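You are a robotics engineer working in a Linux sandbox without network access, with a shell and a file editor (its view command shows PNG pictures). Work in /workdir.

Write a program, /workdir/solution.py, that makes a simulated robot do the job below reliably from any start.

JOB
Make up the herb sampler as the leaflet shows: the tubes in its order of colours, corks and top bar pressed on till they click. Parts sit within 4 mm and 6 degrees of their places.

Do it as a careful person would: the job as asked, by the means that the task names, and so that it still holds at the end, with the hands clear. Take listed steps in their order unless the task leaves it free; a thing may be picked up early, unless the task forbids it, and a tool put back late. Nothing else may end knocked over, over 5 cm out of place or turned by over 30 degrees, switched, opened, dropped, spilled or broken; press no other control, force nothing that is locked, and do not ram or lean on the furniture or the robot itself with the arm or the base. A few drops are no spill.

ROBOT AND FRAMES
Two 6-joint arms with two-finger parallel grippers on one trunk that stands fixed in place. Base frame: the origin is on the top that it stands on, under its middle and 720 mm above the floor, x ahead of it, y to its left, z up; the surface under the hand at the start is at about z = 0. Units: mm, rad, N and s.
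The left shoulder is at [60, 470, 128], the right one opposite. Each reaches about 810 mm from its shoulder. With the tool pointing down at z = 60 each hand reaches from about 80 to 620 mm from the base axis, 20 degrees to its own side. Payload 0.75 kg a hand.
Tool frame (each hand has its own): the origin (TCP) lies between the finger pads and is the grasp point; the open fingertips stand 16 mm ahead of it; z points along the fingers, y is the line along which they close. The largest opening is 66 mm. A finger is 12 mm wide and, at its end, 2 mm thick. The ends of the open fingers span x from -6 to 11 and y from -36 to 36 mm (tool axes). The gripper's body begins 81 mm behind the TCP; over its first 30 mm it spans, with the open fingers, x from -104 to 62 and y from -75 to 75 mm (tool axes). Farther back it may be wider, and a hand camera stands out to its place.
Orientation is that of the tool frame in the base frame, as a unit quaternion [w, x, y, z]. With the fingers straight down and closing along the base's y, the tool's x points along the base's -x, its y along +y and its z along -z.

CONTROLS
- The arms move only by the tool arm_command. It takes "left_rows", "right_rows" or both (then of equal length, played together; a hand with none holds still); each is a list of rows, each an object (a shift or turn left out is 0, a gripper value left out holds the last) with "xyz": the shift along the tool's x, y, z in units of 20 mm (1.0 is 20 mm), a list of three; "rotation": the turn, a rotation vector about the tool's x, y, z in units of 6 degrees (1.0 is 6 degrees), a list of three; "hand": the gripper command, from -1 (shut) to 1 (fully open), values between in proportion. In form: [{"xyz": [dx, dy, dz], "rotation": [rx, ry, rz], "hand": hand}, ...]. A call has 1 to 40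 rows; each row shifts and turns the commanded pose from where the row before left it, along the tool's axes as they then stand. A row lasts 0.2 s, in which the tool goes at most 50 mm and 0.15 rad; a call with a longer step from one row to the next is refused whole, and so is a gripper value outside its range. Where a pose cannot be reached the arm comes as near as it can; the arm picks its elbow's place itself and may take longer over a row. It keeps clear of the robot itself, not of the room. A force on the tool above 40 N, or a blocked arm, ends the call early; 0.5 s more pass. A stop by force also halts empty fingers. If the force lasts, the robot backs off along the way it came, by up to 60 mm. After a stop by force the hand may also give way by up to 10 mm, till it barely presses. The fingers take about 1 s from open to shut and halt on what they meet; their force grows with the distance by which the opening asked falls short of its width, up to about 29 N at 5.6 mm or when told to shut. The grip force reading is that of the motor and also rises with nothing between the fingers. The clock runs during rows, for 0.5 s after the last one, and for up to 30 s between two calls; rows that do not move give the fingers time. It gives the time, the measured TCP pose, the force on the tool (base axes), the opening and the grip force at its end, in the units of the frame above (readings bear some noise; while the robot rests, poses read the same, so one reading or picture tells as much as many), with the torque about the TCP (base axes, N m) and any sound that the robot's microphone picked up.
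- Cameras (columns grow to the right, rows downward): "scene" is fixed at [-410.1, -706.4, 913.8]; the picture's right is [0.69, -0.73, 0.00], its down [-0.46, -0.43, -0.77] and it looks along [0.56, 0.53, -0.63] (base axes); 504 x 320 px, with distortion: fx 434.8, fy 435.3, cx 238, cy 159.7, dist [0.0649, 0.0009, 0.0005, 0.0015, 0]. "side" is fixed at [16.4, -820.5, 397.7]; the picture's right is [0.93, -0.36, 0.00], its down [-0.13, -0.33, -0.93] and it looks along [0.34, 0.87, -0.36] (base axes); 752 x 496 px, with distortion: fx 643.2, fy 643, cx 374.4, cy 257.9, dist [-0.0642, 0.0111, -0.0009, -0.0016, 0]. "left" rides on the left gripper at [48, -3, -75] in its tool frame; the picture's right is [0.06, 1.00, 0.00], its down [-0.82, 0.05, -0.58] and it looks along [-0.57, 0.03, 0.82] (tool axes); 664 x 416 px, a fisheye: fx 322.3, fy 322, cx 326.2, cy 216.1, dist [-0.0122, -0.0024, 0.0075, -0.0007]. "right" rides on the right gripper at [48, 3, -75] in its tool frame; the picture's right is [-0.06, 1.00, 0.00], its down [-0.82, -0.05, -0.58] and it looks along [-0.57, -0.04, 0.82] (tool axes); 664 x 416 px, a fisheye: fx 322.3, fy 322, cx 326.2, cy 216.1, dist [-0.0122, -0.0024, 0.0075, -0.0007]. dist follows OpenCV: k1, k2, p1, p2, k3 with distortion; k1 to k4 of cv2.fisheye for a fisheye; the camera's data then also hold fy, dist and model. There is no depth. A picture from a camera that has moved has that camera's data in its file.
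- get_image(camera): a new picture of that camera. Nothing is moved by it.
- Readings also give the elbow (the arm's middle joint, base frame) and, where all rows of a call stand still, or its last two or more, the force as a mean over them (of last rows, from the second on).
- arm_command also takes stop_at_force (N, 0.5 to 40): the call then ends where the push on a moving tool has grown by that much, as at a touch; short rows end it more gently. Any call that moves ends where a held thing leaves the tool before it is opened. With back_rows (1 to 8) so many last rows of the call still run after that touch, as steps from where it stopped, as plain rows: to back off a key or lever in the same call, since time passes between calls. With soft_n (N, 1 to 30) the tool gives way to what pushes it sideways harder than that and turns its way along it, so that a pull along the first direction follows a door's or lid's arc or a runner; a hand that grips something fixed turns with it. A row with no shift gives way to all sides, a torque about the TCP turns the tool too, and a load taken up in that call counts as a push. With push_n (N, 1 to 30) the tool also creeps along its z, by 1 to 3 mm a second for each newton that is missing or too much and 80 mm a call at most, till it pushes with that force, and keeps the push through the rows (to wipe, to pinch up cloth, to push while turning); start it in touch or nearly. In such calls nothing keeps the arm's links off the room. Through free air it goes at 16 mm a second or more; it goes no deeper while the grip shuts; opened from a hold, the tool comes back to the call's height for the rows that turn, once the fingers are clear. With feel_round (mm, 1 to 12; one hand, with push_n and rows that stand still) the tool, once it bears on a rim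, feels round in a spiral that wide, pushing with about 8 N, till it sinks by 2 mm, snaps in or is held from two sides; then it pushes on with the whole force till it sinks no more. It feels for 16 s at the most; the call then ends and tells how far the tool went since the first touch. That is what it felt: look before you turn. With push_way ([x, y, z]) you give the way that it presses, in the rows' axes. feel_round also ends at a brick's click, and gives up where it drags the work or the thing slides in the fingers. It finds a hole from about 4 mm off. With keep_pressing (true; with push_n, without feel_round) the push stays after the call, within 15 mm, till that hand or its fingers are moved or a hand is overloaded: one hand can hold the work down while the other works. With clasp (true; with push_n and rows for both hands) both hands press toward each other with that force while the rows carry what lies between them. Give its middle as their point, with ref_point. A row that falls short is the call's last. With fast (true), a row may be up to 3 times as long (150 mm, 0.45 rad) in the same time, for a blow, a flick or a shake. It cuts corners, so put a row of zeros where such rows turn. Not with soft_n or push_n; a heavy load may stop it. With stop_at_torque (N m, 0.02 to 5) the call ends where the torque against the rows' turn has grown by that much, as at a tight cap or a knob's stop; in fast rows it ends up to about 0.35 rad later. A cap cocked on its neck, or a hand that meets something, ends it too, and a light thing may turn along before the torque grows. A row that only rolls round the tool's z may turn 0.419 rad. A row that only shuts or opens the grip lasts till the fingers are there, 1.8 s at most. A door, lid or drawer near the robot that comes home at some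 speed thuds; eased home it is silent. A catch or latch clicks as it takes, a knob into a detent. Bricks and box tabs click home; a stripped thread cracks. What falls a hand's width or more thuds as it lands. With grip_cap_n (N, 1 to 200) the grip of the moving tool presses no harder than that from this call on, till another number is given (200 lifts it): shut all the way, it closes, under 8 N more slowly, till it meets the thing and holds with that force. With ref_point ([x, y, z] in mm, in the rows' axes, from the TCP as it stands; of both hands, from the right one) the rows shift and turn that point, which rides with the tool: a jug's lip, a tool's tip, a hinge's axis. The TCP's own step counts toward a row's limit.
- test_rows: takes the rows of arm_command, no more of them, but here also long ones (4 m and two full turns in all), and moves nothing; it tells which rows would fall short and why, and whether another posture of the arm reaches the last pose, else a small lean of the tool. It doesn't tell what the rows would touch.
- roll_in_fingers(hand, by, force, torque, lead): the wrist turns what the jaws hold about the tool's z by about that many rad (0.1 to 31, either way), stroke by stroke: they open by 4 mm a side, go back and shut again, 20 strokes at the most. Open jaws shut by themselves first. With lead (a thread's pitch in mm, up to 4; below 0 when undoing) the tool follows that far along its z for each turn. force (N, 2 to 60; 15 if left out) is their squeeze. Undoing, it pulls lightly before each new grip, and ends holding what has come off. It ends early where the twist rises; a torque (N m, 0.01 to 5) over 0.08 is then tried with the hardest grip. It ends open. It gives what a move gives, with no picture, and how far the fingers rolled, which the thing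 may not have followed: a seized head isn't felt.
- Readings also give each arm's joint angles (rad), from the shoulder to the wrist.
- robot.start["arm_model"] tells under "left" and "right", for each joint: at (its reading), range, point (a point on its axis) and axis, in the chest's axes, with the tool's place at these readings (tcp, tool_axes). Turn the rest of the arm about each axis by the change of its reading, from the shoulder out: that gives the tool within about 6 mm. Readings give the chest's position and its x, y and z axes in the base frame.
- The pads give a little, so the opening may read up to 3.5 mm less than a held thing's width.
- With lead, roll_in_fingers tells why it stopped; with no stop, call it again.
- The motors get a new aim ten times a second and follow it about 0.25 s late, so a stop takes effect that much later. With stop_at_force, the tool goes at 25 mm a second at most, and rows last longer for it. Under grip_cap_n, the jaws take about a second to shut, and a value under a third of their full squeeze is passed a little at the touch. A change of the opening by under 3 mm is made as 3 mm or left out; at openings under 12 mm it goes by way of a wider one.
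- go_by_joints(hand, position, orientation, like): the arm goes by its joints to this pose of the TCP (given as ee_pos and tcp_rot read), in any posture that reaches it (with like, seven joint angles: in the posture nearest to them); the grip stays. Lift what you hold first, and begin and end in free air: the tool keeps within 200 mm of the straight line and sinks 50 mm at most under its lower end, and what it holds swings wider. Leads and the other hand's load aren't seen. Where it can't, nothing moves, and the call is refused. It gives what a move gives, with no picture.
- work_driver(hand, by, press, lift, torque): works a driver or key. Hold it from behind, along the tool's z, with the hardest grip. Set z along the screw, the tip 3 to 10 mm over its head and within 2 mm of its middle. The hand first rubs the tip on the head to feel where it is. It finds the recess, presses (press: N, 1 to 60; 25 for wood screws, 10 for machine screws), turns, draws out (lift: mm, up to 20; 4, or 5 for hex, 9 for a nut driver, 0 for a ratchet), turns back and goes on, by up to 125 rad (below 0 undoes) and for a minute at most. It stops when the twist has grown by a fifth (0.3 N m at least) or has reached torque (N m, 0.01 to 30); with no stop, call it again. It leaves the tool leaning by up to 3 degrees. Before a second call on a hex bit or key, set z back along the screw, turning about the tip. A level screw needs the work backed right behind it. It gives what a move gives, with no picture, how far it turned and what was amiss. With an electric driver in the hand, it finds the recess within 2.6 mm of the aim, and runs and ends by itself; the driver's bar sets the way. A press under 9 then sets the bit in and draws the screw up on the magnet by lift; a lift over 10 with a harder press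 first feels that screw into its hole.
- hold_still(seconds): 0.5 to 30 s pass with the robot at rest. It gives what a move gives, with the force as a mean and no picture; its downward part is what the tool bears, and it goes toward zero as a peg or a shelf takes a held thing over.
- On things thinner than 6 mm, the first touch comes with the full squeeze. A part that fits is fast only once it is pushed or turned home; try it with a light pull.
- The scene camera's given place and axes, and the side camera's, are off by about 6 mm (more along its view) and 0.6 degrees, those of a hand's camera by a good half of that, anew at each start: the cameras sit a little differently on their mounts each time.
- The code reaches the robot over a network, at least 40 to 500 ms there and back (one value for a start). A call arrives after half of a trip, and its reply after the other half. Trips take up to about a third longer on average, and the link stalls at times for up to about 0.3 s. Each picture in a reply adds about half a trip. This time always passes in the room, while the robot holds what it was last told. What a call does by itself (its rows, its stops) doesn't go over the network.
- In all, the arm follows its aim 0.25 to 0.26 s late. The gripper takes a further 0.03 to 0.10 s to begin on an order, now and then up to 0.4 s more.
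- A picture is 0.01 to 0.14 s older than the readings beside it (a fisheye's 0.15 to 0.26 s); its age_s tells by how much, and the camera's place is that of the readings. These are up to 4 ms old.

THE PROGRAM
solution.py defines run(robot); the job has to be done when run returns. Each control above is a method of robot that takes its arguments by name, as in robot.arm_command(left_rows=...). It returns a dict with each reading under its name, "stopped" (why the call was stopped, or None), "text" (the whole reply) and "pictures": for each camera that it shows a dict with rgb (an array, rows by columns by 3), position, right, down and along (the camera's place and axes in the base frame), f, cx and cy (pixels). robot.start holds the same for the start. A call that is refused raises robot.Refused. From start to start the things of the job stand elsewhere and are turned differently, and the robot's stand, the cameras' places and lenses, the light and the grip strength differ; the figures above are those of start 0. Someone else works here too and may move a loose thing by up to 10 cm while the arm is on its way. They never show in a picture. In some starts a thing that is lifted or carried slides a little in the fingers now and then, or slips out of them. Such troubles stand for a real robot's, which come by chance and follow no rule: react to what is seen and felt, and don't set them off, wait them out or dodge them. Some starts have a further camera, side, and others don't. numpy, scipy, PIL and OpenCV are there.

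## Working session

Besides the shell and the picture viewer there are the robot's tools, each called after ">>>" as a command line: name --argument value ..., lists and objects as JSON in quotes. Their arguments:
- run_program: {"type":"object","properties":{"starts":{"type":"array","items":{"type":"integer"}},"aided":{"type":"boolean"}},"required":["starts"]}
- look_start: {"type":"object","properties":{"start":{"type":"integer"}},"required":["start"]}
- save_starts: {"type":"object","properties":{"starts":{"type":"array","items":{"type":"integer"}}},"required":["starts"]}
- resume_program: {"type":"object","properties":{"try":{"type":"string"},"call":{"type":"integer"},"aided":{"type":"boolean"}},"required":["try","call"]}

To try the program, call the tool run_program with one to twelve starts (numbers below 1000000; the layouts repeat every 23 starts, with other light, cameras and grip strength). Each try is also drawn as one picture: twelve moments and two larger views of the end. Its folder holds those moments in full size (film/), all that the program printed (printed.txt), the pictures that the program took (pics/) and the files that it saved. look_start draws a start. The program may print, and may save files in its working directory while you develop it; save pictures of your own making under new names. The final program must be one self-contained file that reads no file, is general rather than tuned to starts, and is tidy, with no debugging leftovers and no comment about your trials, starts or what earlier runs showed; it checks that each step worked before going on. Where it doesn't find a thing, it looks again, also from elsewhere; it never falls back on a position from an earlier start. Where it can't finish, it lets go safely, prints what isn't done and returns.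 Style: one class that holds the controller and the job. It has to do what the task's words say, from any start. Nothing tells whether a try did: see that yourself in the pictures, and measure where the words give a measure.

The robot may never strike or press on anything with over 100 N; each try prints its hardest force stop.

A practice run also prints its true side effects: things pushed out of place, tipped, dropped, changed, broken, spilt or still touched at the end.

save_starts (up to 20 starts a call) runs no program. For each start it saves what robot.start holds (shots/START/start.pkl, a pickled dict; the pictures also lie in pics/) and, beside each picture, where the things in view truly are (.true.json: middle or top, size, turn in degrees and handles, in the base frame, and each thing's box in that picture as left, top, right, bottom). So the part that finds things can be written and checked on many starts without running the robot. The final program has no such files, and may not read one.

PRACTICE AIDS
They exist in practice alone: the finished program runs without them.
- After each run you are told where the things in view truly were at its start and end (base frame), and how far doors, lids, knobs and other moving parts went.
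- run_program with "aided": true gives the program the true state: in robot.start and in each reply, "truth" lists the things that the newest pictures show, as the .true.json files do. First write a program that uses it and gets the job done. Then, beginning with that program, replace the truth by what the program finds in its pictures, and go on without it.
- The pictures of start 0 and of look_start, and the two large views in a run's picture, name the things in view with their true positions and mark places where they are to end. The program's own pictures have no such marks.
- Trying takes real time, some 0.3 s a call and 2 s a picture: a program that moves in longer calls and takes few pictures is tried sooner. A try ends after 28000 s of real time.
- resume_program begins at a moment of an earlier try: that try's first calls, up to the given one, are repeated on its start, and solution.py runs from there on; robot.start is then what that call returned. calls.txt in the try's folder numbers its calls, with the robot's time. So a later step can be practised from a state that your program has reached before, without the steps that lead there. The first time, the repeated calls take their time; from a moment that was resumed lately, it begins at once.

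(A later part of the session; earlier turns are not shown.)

>>> run_program --starts '[153,157,156,148,154,144,142,161]' --aided false

```text
start 153: the program ran to its end; ended at 1258 s after 708 calls; force stops 0; side effects: none; picture: runs/036_start153/film.png
truly, at the start (base frame, mm): teak tube stand middle [324.0, 59.0, 73.0], turned -85.0 degrees; moringa tube middle [368.0, 406.0, 61.0], turned -74.0 degrees; roselle tube middle [310.0, 390.0, 61.0], turned -74.0 degrees; lemongrass tube middle [400.0, 295.0, 61.0], turned -74.0 degrees; blue pea tube middle [326.0, 334.0, 61.0], turned -74.0 degrees; turmeric tube middle [342.0, 278.0, 61.0], turned -74.0 degrees; basil tube middle [384.0, 351.0, 61.0], turned -74.0 degrees; cork middle [290.0, -137.0, 13.0], turned 167.0 degrees; cork middle [291.0, -240.0, 18.0], turned 83.0 degrees; cork middle [315.0, -341.0, 12.0], turned -175.0 degrees; cork middle [341.0, -169.0, 18.0], turned -165.0 degrees; cork middle [351.0, -247.0, 18.0], turned 83.0 degrees; cork middle [385.0, -302.0, 13.0], turned 107.0 degrees; top bar middle [444.0, 55.0, 8.0], turned -86.0 degrees; filling block middle [355.0, 342.0, 13.0], turned -74.0 degrees; sampler leaflet middle [607.0, 43.0, 133.0], turned -95.0 degrees
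truly, at the end (base frame, mm): teak tube stand middle [324.0, 59.0, 73.0], turned -85.0 degrees; moringa tube middle [315.0, 164.0, 65.0], turned -132.0 degrees; roselle tube middle [318.0, 121.0, 65.0], turned -126.0 degrees; lemongrass tube middle [322.0, 80.0, 65.0], turned -121.0 degrees; blue pea tube middle [326.0, 38.0, 65.0], turned -133.0 degrees; turmeric tube middle [330.0, -4.0, 65.0], turned -49.0 degrees; basil tube middle [333.0, -45.0, 65.0], turned -107.0 degrees; cork middle [318.0, 121.0, 121.0], turned 155.0 degrees; cork middle [330.0, -4.0, 121.0], turned 44.0 degrees; cork middle [326.0, 38.0, 121.0], turned -175.0 degrees; cork middle [333.0, -45.0, 121.0], turned 95.0 degrees; cork middle [315.0, 164.0, 121.0], turned 154.0 degrees; top bar middle [324.0, 59.0, 142.0], turned -85.0 degrees; filling block middle [354.0, 342.0, 13.0], turned -74.0 degrees; tea towel middle [347.0, -479.0, 15.0], its own corners [[223.0, -441.0, 1.0], [210.0, -563.0, 1.0], [485.0, -576.0, 1.0], [500.0, -434.0, 1.0]], 44% lying open; small parts board middle [321.0, -244.0, 3.0], turned -97.0 degrees

start 157: the program ran to its end; ended at 1356 s after 739 calls; force stops 0; side effects: none; picture: runs/036_start157/film.png
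truly, at the start (base frame, mm): teak tube stand middle [327.0, 44.0, 73.0], turned -94.0 degrees; moringa tube middle [368.0, 373.0, 61.0], turned -90.0 degrees; roselle tube middle [308.0, 373.0, 61.0], turned -90.0 degrees; lemongrass tube middle [368.0, 257.0, 61.0], turned -90.0 degrees; blue pea tube middle [308.0, 315.0, 61.0], turned -90.0 degrees; turmeric tube middle [308.0, 257.0, 61.0], turned -90.0 degrees; basil tube middle [368.0, 315.0, 61.0], turned -90.0 degrees; cork middle [287.0, -147.0, 12.0], turned 84.0 degrees; cork middle [303.0, -265.0, 18.0], turned 99.0 degrees; cork middle [269.0, -345.0, 13.0], turned -70.0 degrees; cork middle [366.0, -195.0, 18.0], turned -34.0 degrees; cork middle [362.0, -255.0, 18.0], turned 99.0 degrees; cork middle [424.0, -342.0, 13.0], turned 54.0 degrees; top bar middle [443.0, 130.0, 8.0], turned -87.0 degrees; small parts board middle [332.0, -260.0, 3.0], turned -81.0 degrees; filling block middle [338.0, 315.0, 13.0], turned -90.0 degrees
truly, at the end (base frame, mm): teak tube stand middle [327.0, 44.0, 73.0], turned -94.0 degrees; moringa tube middle [335.0, 149.0, 65.0], turned -150.0 degrees; roselle tube middle [331.0, 107.0, 65.0], turned -115.0 degrees; lemongrass tube middle [328.0, 65.0, 65.0], turned -73.0 degrees; blue pea tube middle [325.0, 23.0, 65.0], turned -167.0 degrees; turmeric tube middle [322.0, -19.0, 65.0], turned -99.0 degrees; basil tube middle [319.0, -61.0, 65.0], turned -158.0 degrees; cork middle [325.0, 23.0, 121.0], turned 27.0 degrees; cork middle [328.0, 65.0, 121.0], turned 165.0 degrees; cork middle [335.0, 149.0, 121.0], turned 16.0 degrees; cork middle [319.0, -61.0, 121.0], turned 9.0 degrees; cork middle [322.0, -19.0, 121.0], turned 104.0 degrees; cork middle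 [331.0, 107.0, 121.0], turned -66.0 degrees; top bar middle [327.0, 44.0, 142.0], turned -94.0 degrees; filling block middle [337.0, 315.0, 13.0], turned -90.0 degrees; tea towel middle [347.0, -479.0, 15.0], its own corners [[223.0, -441.0, 1.0], [210.0, -563.0, 1.0], [485.0, -576.0, 1.0], [499.0, -434.0, 1.0]], 44% lying open

start 156: the program ran to its end; ended at 1201 s after 662 calls; force stops 0; side effects: none; picture: runs/036_start156/film.png
truly, at the start (base frame, mm): teak tube stand middle [283.0, 67.0, 73.0], turned -104.0 degrees; moringa tube middle [378.0, 391.0, 61.0], turned -94.0 degrees; roselle tube middle [318.0, 396.0, 61.0], turned -94.0 degrees; lemongrass tube middle [370.0, 276.0, 61.0], turned -94.0 degrees; blue pea tube middle [314.0, 338.0, 61.0], turned -94.0 degrees; turmeric tube middle [310.0, 280.0, 61.0], turned -94.0 degrees; basil tube middle [374.0, 334.0, 61.0], turned -94.0 degrees; cork middle [294.0, -207.0, 18.0], turned 23.0 degrees; cork middle [310.0, -255.0, 18.0], turned 87.0 degrees; cork middle [255.0, -318.0, 13.0], turned -89.0 degrees; cork middle [372.0, -202.0, 18.0], turned 87.0 degrees; cork middle [386.0, -244.0, 18.0], turned 5.0 degrees; cork middle [410.0, -353.0, 13.0], turned -131.0 degrees; top bar middle [443.0, 13.0, 8.0], turned -88.0 degrees; small parts board middle [340.0, -256.0, 3.0], turned -93.0 degrees; filling block middle [344.0, 336.0, 13.0], turned -94.0 degrees
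truly, at the end (base frame, mm): teak tube stand middle [283.0, 67.0, 73.0], turned -104.0 degrees; moringa tube middle [308.0, 168.0, 65.0], turned -167.0 degrees; roselle tube middle [298.0, 128.0, 65.0], turned -166.0 degrees; lemongrass tube middle [288.0, 87.0, 65.0], turned -121.0 degrees; blue pea tube middle [278.0, 47.0, 65.0], turned -156.0 degrees; turmeric tube middle [268.0, 5.0, 65.0], turned -116.0 degrees; basil tube middle [258.0, -36.0, 65.0], turned -116.0 degrees; cork middle [268.0, 5.0, 121.0], turned 4.0 degrees; cork middle [288.0, 87.0, 121.0], turned 76.0 degrees; cork middle [298.0, 128.0, 121.0], turned 12.0 degrees; cork middle [278.0, 47.0, 121.0], turned 65.0 degrees; cork middle [258.0, -36.0, 121.0], turned 19.0 degrees; cork middle [308.0, 168.0, 121.0], turned 80.0 degrees; top bar middle [283.0, 67.0, 142.0], turned -104.0 degrees; filling block middle [343.0, 336.0, 13.0], turned -94.0 degrees; tea towel middle [347.0, -479.0, 15.0], its own corners [[223.0, -441.0, 1.0], [210.0, -563.0, 1.0], [485.0, -576.0, 1.0], [499.0, -434.0, 1.0]], 44% lying open

start 148: the program ran to its end; ended at 1628 s after 869 calls; force stops 0; side effects: none; picture: runs/036_start148/film.png
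truly, at the start (base frame, mm): teak tube stand middle [349.0, 16.0, 73.0], turned -95.0 degrees; moringa tube middle [353.0, 378.0, 61.0], turned -90.0 degrees; roselle tube middle [293.0, 379.0, 61.0], turned -90.0 degrees; lemongrass tube middle [353.0, 262.0, 61.0], turned -90.0 degrees; blue pea tube middle [293.0, 321.0, 61.0], turned -90.0 degrees; turmeric tube middle [293.0, 263.0, 61.0], turned -90.0 degrees; basil tube middle [353.0, 320.0, 61.0], turned -90.0 degrees; cork middle [277.0, -186.0, 13.0], turned -142.0 degrees; cork middle [311.0, -260.0, 18.0], turned 16.0 degrees; cork middle [336.0, -344.0, 18.0], turned 174.0 degrees; cork middle [368.0, -215.0, 18.0], turned 95.0 degrees; cork middle [389.0, -257.0, 18.0], turned 72.0 degrees; cork middle [271.0, -319.0, 12.0], turned 17.0 degrees; top bar middle [441.0, 144.0, 8.0], turned -92.0 degrees; small parts board middle [344.0, -273.0, 3.0], turned -85.0 degrees; filling block middle [323.0, 321.0, 13.0], turned -90.0 degrees
truly, at the end (base frame, mm): teak tube stand middle [349.0, 16.0, 73.0], turned -95.0 degrees; moringa tube middle [359.0, 120.0, 65.0], turned -137.0 degrees; roselle tube middle [355.0, 79.0, 65.0], turned -119.0 degrees; lemongrass tube middle [351.0, 37.0, 65.0], turned -105.0 degrees; blue pea tube middle [347.0, -5.0, 65.0], turned -105.0 degrees; turmeric tube middle [344.0, -47.0, 65.0], turned -84.0 degrees; basil tube middle [340.0, -89.0, 65.0], turned -143.0 degrees; cork middle [359.0, 120.0, 121.0], turned 101.0 degrees; cork middle [340.0, -89.0, 121.0], turned 41.0 degrees; cork middle [355.0, 79.0, 121.0], turned -117.0 degrees; cork middle [347.0, -5.0, 121.0], turned 46.0 degrees; cork middle [344.0, -47.0, 121.0], turned 84.0 degrees; cork middle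 [351.0, 37.0, 121.0], turned 25.0 degrees; top bar middle [430.0, 148.0, 8.0], turned -90.0 degrees; filling block middle [322.0, 321.0, 13.0], turned -90.0 degrees; tea towel middle [347.0, -479.0, 15.0], its own corners [[223.0, -441.0, 1.0], [210.0, -563.0, 1.0], [485.0, -576.0, 1.0], [500.0, -434.0, 1.0]], 44% lying open
Stopped, because no top bar is to be had. Not done: top bar.

start 154: the program ran to its end; ended at 1352 s after 697 calls; force stops 0; side effects: none; picture: runs/036_start154/film.png
truly, at the start (base frame, mm): teak tube stand middle [286.0, -22.0, 73.0], turned -65.0 degrees; moringa tube middle [388.0, 319.0, 61.0], turned -105.0 degrees; roselle tube middle [330.0, 334.0, 61.0], turned -105.0 degrees; lemongrass tube middle [359.0, 207.0, 61.0], turned -105.0 degrees; blue pea tube middle [316.0, 278.0, 61.0], turned -105.0 degrees; turmeric tube middle [301.0, 222.0, 61.0], turned -105.0 degrees; basil tube middle [373.0, 263.0, 61.0], turned -105.0 degrees; cork middle [303.0, -214.0, 12.0], turned 95.0 degrees; cork middle [288.0, -317.0, 14.0], turned -105.0 degrees; cork middle [352.0, -351.0, 18.0], turned 168.0 degrees; cork middle [407.0, -247.0, 18.0], turned 83.0 degrees; cork middle [401.0, -302.0, 18.0], turned 83.0 degrees; cork middle [377.0, -391.0, 12.0], turned -91.0 degrees; top bar middle [439.0, 5.0, 8.0], turned -94.0 degrees; small parts board middle [371.0, -299.0, 3.0], turned -97.0 degrees; filling block middle [345.0, 270.0, 13.0], turned -105.0 degrees
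truly, at the end (base frame, mm): teak tube stand middle [286.0, -22.0, 73.0], turned -65.0 degrees; moringa tube middle [241.0, 73.0, 65.0], turned -154.0 degrees; roselle tube middle [258.0, 35.0, 65.0], turned -98.0 degrees; lemongrass tube middle [277.0, -3.0, 65.0], turned -143.0 degrees; blue pea tube middle [295.0, -40.0, 65.0], turned -95.0 degrees; turmeric tube middle [313.0, -79.0, 65.0], turned -139.0 degrees; basil tube middle [331.0, -117.0, 65.0], turned -138.0 degrees; cork middle [295.0, -40.0, 121.0], turned -177.0 degrees; cork middle [258.0, 35.0, 121.0], turned 56.0 degrees; cork middle [277.0, -3.0, 121.0], turned -104.0 degrees; cork middle [313.0, -79.0, 121.0], turned 132.0 degrees; cork middle [331.0, -117.0, 121.0], turned 145.0 degrees; cork middle [241.0, 73.0, 121.0], turned 159.0 degrees; top bar middle [286.0, -22.0, 142.0], turned -65.0 degrees; filling block middle [343.0, 271.0, 13.0], turned -105.0 degrees; small parts board middle [371.0, -299.0, 3.0], turned -97.0 degrees

start 144: the program ran to its end; ended at 1465 s after 747 calls; force stops 0; side effects: none; picture: runs/036_start144/film.png
truly, at the start (base frame, mm): teak tube stand middle [296.0, 50.0, 73.0], turned -121.0 degrees; moringa tube middle [360.0, 378.0, 61.0], turned -76.0 degrees; roselle tube middle [302.0, 364.0, 61.0], turned -76.0 degrees; lemongrass tube middle [388.0, 266.0, 61.0], turned -76.0 degrees; blue pea tube middle [316.0, 308.0, 61.0], turned -76.0 degrees; turmeric tube middle [330.0, 251.0, 61.0], turned -76.0 degrees; basil tube middle [374.0, 322.0, 61.0], turned -76.0 degrees; cork middle [313.0, -151.0, 13.0], turned -126.0 degrees; cork middle [311.0, -252.0, 18.0], turned 74.0 degrees; cork middle [386.0, -336.0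, 12.0], turned 39.0 degrees; cork middle [404.0, -170.0, 12.0], turned 163.0 degrees; cork middle [421.0, -264.0, 13.0], turned -172.0 degrees; cork middle [341.0, -357.0, 13.0], turned 133.0 degrees; top bar middle [456.0, 30.0, 8.0], turned -90.0 degrees; small parts board middle [340.0, -261.0, 3.0], turned -106.0 degrees; filling block middle [345.0, 315.0, 13.0], turned -76.0 degrees
truly, at the end (base frame, mm): teak tube stand middle [296.0, 50.0, 73.0], turned -121.0 degrees; moringa tube middle [350.0, 141.0, 65.0], turned -179.0 degrees; roselle tube middle [328.0, 105.0, 65.0], turned -126.0 degrees; lemongrass tube middle [307.0, 69.0, 65.0], turned -105.0 degrees; blue pea tube middle [285.0, 33.0, 65.0], turned -149.0 degrees; turmeric tube middle [264.0, -4.0, 65.0], turned -143.0 degrees; basil tube middle [242.0, -40.0, 65.0], turned -141.0 degrees; cork middle [307.0, 69.0, 121.0], turned 166.0 degrees; cork middle [285.0, 33.0, 121.0], turned 107.0 degrees; cork middle [264.0, -4.0, 121.0], turned -62.0 degrees; cork middle [242.0, -40.0, 121.0], turned -133.0 degrees; cork middle [328.0, 105.0, 121.0], turned -133.0 degrees; cork middle [350.0, 141.0, 121.0], turned 68.0 degrees; top bar middle [296.0, 50.0, 142.0], turned -121.0 degrees; filling block middle [344.0, 315.0, 13.0], turned -76.0 degrees; tea towel middle [347.0, -479.0, 15.0], its own corners [[223.0, -441.0, 1.0], [210.0, -563.0, 1.0], [485.0, -576.0, 1.0], [500.0, -434.0, 1.0]], 44% lying open

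start 142: the program ran to its end; ended at 1115 s after 683 calls; force stops 0; side effects: none; picture: runs/036_start142/film.png
truly, at the start (base frame, mm): teak tube stand middle [273.0, 47.0, 73.0], turned 57.0 degrees; moringa tube middle [405.0, 373.0, 61.0], turned -110.0 degrees; roselle tube middle [348.0, 394.0, 61.0], turned -110.0 degrees; lemongrass tube middle [365.0, 264.0, 61.0], turned -110.0 degrees; blue pea tube middle [329.0, 339.0, 61.0], turned -110.0 degrees; turmeric tube middle [309.0, 285.0, 61.0], turned -110.0 degrees; basil tube middle [385.0, 319.0, 61.0], turned -110.0 degrees; cork middle [335.0, -158.0, 18.0], turned 69.0 degrees; cork middle [320.0, -227.0, 18.0], turned 173.0 degrees; cork middle [291.0, -264.0, 18.0], turned 76.0 degrees; cork middle [387.0, -157.0, 18.0], turned 65.0 degrees; cork middle [417.0, -215.0, 13.0], turned 75.0 degrees; cork middle [349.0, -279.0, 18.0], turned 76.0 degrees; top bar middle [472.0, -7.0, 8.0], turned -90.0 degrees; small parts board middle [334.0, -217.0, 3.0], turned -104.0 degrees; filling block middle [357.0, 329.0, 13.0], turned -110.0 degrees
truly, at the end (base frame, mm): teak tube stand middle [273.0, 47.0, 73.0], turned 57.0 degrees; moringa tube middle [216.0, -41.0, 65.0], turned -159.0 degrees; roselle tube middle [239.0, -6.0, 65.0], turned -171.0 degrees; lemongrass tube middle [262.0, 30.0, 65.0], turned 147.0 degrees; blue pea tube middle [285.0, 65.0, 65.0], turned 154.0 degrees; turmeric tube middle [308.0, 100.0, 65.0], turned -142.0 degrees; basil tube middle [330.0, 135.0, 65.0], turned -161.0 degrees; cork middle [262.0, 30.0, 121.0], turned 60.0 degrees; cork middle [216.0, -41.0, 121.0], turned -153.0 degrees; cork middle [285.0, 65.0, 121.0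], turned 117.0 degrees; cork middle [239.0, -6.0, 121.0], turned 30.0 degrees; cork middle [330.0, 135.0, 121.0], turned 83.0 degrees; cork middle [308.0, 100.0, 121.0], turned 173.0 degrees; top bar middle [273.0, 47.0, 142.0], turned -123.0 degrees; filling block middle [356.0, 329.0, 13.0], turned -110.0 degrees; tea towel middle [347.0, -479.0, 15.0], its own corners [[223.0, -441.0, 1.0], [210.0, -563.0, 1.0], [485.0, -576.0, 1.0], [499.0, -434.0, 1.0]], 44% lying open

start 161: the program ran to its end; ended at 1017 s after 645 calls; force stops 0; side effects: none; picture: runs/036_start161/film.png
truly, at the start (base frame, mm): teak tube stand middle [313.0, -10.0, 73.0], turned 88.0 degrees; moringa tube middle [370.0, 336.0, 61.0], turned -84.0 degrees; roselle tube middle [310.0, 330.0, 61.0], turned -84.0 degrees; lemongrass tube middle [381.0, 220.0, 61.0], turned -84.0 degrees; blue pea tube middle [316.0, 272.0, 61.0], turned -84.0 degrees; turmeric tube middle [322.0, 214.0, 61.0], turned -84.0 degrees; basil tube middle [376.0, 278.0, 61.0], turned -84.0 degrees; cork middle [290.0, -252.0, 18.0], turned 151.0 degrees; cork middle [286.0, -308.0, 18.0], turned -117.0 degrees; cork middle [337.0, -383.0, 18.0], turned 120.0 degrees; cork middle [414.0, -268.0, 13.0], turned -95.0 degrees; cork middle [367.0, -323.0, 18.0], turned 90.0 degrees; cork middle [388.0, -386.0, 18.0], turned -179.0 degrees; top bar middle [446.0, -20.0, 8.0], turned 96.0 degrees; filling block middle [346.0, 275.0, 13.0], turned -84.0 degrees; small parts board middle [337.0, -323.0, 3.0], turned -90.0 degrees
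truly, at the end (base frame, mm): teak tube stand middle [313.0, -10.0, 73.0], turned 88.0 degrees; moringa tube middle [310.0, -115.0, 65.0], turned -139.0 degrees; roselle tube middle [312.0, -74.0, 65.0], turned -128.0 degrees; lemongrass tube middle [312.0, -31.0, 65.0], turned -103.0 degrees; blue pea tube middle [314.0, 11.0, 65.0], turned -125.0 degrees; turmeric tube middle [315.0, 53.0, 65.0], turned -71.0 degrees; basil tube middle [316.0, 95.0, 65.0], turned -128.0 degrees; cork middle [312.0, -31.0, 121.0], turned 179.0 degrees; cork middle [312.0, -74.0, 121.0], turned -94.0 degrees; cork middle [314.0, 11.0, 121.0], turned -165.0 degrees; cork middle [316.0, 95.0, 121.0], turned -25.0 degrees; cork middle [310.0, -115.0, 121.0], turned 119.0 degrees; cork middle [315.0, 53.0, 121.0], turned -79.0 degrees; top bar middle [313.0, -10.0, 142.0], turned 88.0 degrees; small parts board middle [337.0, -323.0, 3.0], turned -90.0 degrees; filling block middle [345.0, 276.0, 13.0], turned -84.0 degrees
```

```bash
cd /workdir/dev; cp -r src src_036; for s in 153 157 156 148 154 144 142 161; do echo -n "$s snaps $(grep -c snap ../runs/036_start$s/log.txt): "; grep TROUBLE ../runs/036_start$s/log.txt | grep -v "forced slip" | sed -E 's/.* : //' | sort | uniq -c | tr -s ' ' | tr '\n' ';'; echo; done; cat t87.py; tail -24 t87.out | cut -c1-160
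```

```text
153 snaps 7:  1 the cork is not where it was;
157 snaps 7:  1 the tube is not where it was;
156 snaps 7:  1 the top bar is not where it was;
148 snaps 6:  11 no top bar is to be had; 1 the cork is not where it was;
154 snaps 7:  1 the tube has slipped out of the fingers;
144 snaps 7:  1 the cork has moved; 1 the tube has slipped out of the fingers;
142 snaps 7:  1 the cork has moved; 1 the cork is not where it was; 1 the top bar has slipped out of the fingers;
161 snaps 7:  1 the tube has moved; 1 the tube is not where it was;
import t52
from t52 import *
Base=t52.Run2;info={}
class Moved(Base):
    def __init__(s,lay,seed):
        super().__init__(lay,seed);rng=np.random.default_rng(seed+5);what=('stand','stand','bar','block')[seed%4]
        tubes=s.loose(TUBE);s.note_block(tubes);bar=s.loose(BAR)[0]
        for _ in range(300):
            d=direction(rng.uniform(0,6.28))*rng.uniform(70,100)
            if what=='stand':
                pts=apply(s.stand(),np.mgrid[-152:153:19,-40:41:20,10:11].reshape(3,-1).T)+d;others=[*s.fixtures.values()]+[solid_of(p.kind,p.pose) for p in s.parts]
            elif what=='bar':
                pts=apply(bar.pose,np.mgrid[-152:153:19,-15:16:15,10:11].reshape(3,-1).T)+d;others=s.solids(bar)[:-1];others=[*s.fixtures.values(),*s.stand_solids()]+[solid_of(p.kind,p.pose) for p in s.parts if p is not bar]
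            else:
                pts=apply(s.fixtures['block'][0],np.mgrid[-85:86:17,-55:56:22,0:1].reshape(3,-1).T)+d;others=[s.fixtures['leaflet'],*s.stand_solids(),solid_of(BAR,bar.pose)]
            if distance_to(pts,others).min()>12 and pts[:,0].max()<520: break
        else: d=np.zeros(3)
        if what=='stand': s.state[24:26]+=d[:2]
        for p in ([bar] if what=='bar' else tubes if what=='block' else []): p.pose=shifted(p.pose,d)
        ys=[y for p in s.parts for y in apply(p.pose,p.kind.balls[:,:3])[:,1]];s.span=(min(ys)-40,max(ys)+40)
        info['t']='%s L%d %s '%(what,lay,d[:2].round().astype(int).tolist())
t52.Run2=Moved
def two(seed):
    r=one(seed);r=info['t']+r;print(r,flush=True);return r
if __name__=='__main__': pmap(two,[int(a) for a in sys.argv[1:]])
block L0 [76, 25] 23 15s coR50!27 s
stand L2 [-71, 52] 25 24s s s coR-42!22 s
bar L3 [-31, -64] 26 17s coR-22!37 s <no top bar is to be had> <no top bar is to be had> FAILED
bar L7 [16, 71] 30 33s coR50!18 y coL50!28 s
block L4 [47, 74] 27 26s coR10!2 y coR50!25 s
block L8 [35, 74] 31 16s s coR-22!19 s
stand L9 [-35, 76] 32 10s s s s s
stand L10 [-77, 7] 33 17s coR50!16 s
stand L5 [-82, 30] 28 34s coR-42!29 s coR50!37 s coR-42!24 s coR-34!16 s
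bar L11 [8, -89] 34 17s s coR-22!12 s <no top bar is to be had> <no top bar is to be had> FAILED
stand L6 [-93, 9] 29 26s coR42!12 s coR-42!34 coR26!36 s
stand L13 [-88, -6] 36 13s coR42!12 s
stand L14 [-59, -74] 37 9s 
block L12 [67, -26] 35 42s coR-42!35 s coR0!5 y coR50!22 s
bar L15 [-41, -58] 38 19s coR50!23 s coR-22!11 s <no top bar is to be had> <no top bar is to be had> FAILED
block L16 [56, 54] 39 12s coR50!35 s
bar L19 [-5, -92] 42 43s coR26!37 s coR0!5 y coR50!22 s
stand L17 [-77, -38] 40 49s coR50!30 s coR-42!36 s coR10!5 y coR50!22 s
block L20 [-67, 57] 43 40s coR10!1 y coL50!21 s coR-34!17 s toL18!24m4
stand L21 [-57, 67] 44 23s s coR-22!12 s
stand L18 [-64, -68] 41 46s coR10!1 y coR-42!21 s coR50!24 s
stand L22 [-64, 45] 45 17s coR50!14 s coR50!36 s
bar L0 [17, -75] 46 41s coR10!8 y coR50!22 s
block L1 [-70, -8] 47 16s s s coR34!35 s
```

```bash
cd /workdir/dev; cat build.sh; wc -l src/*.py
```

```text
#!/bin/bash
# build.sh [experiment.py]: sol.py = the clean program; solution.py = sol.py + debug + experiment
cd /workdir/dev; cat src/*.py > sol.py
if [ -n "$1" ]; then cat sol.py debug.py $1 > ../solution.py; else cp sol.py ../solution.py; fi
python3 -m py_compile ../solution.py
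   15 src/a_head.py
   78 src/b_const.py
  501 src/c_geom.py
  200 src/d_ctrl.py
  179 src/e_see.py
  266 src/f_find.py
  187 src/g_plan.py
  443 src/h_job.py
    4 src/z_end.py
 1873 total
```

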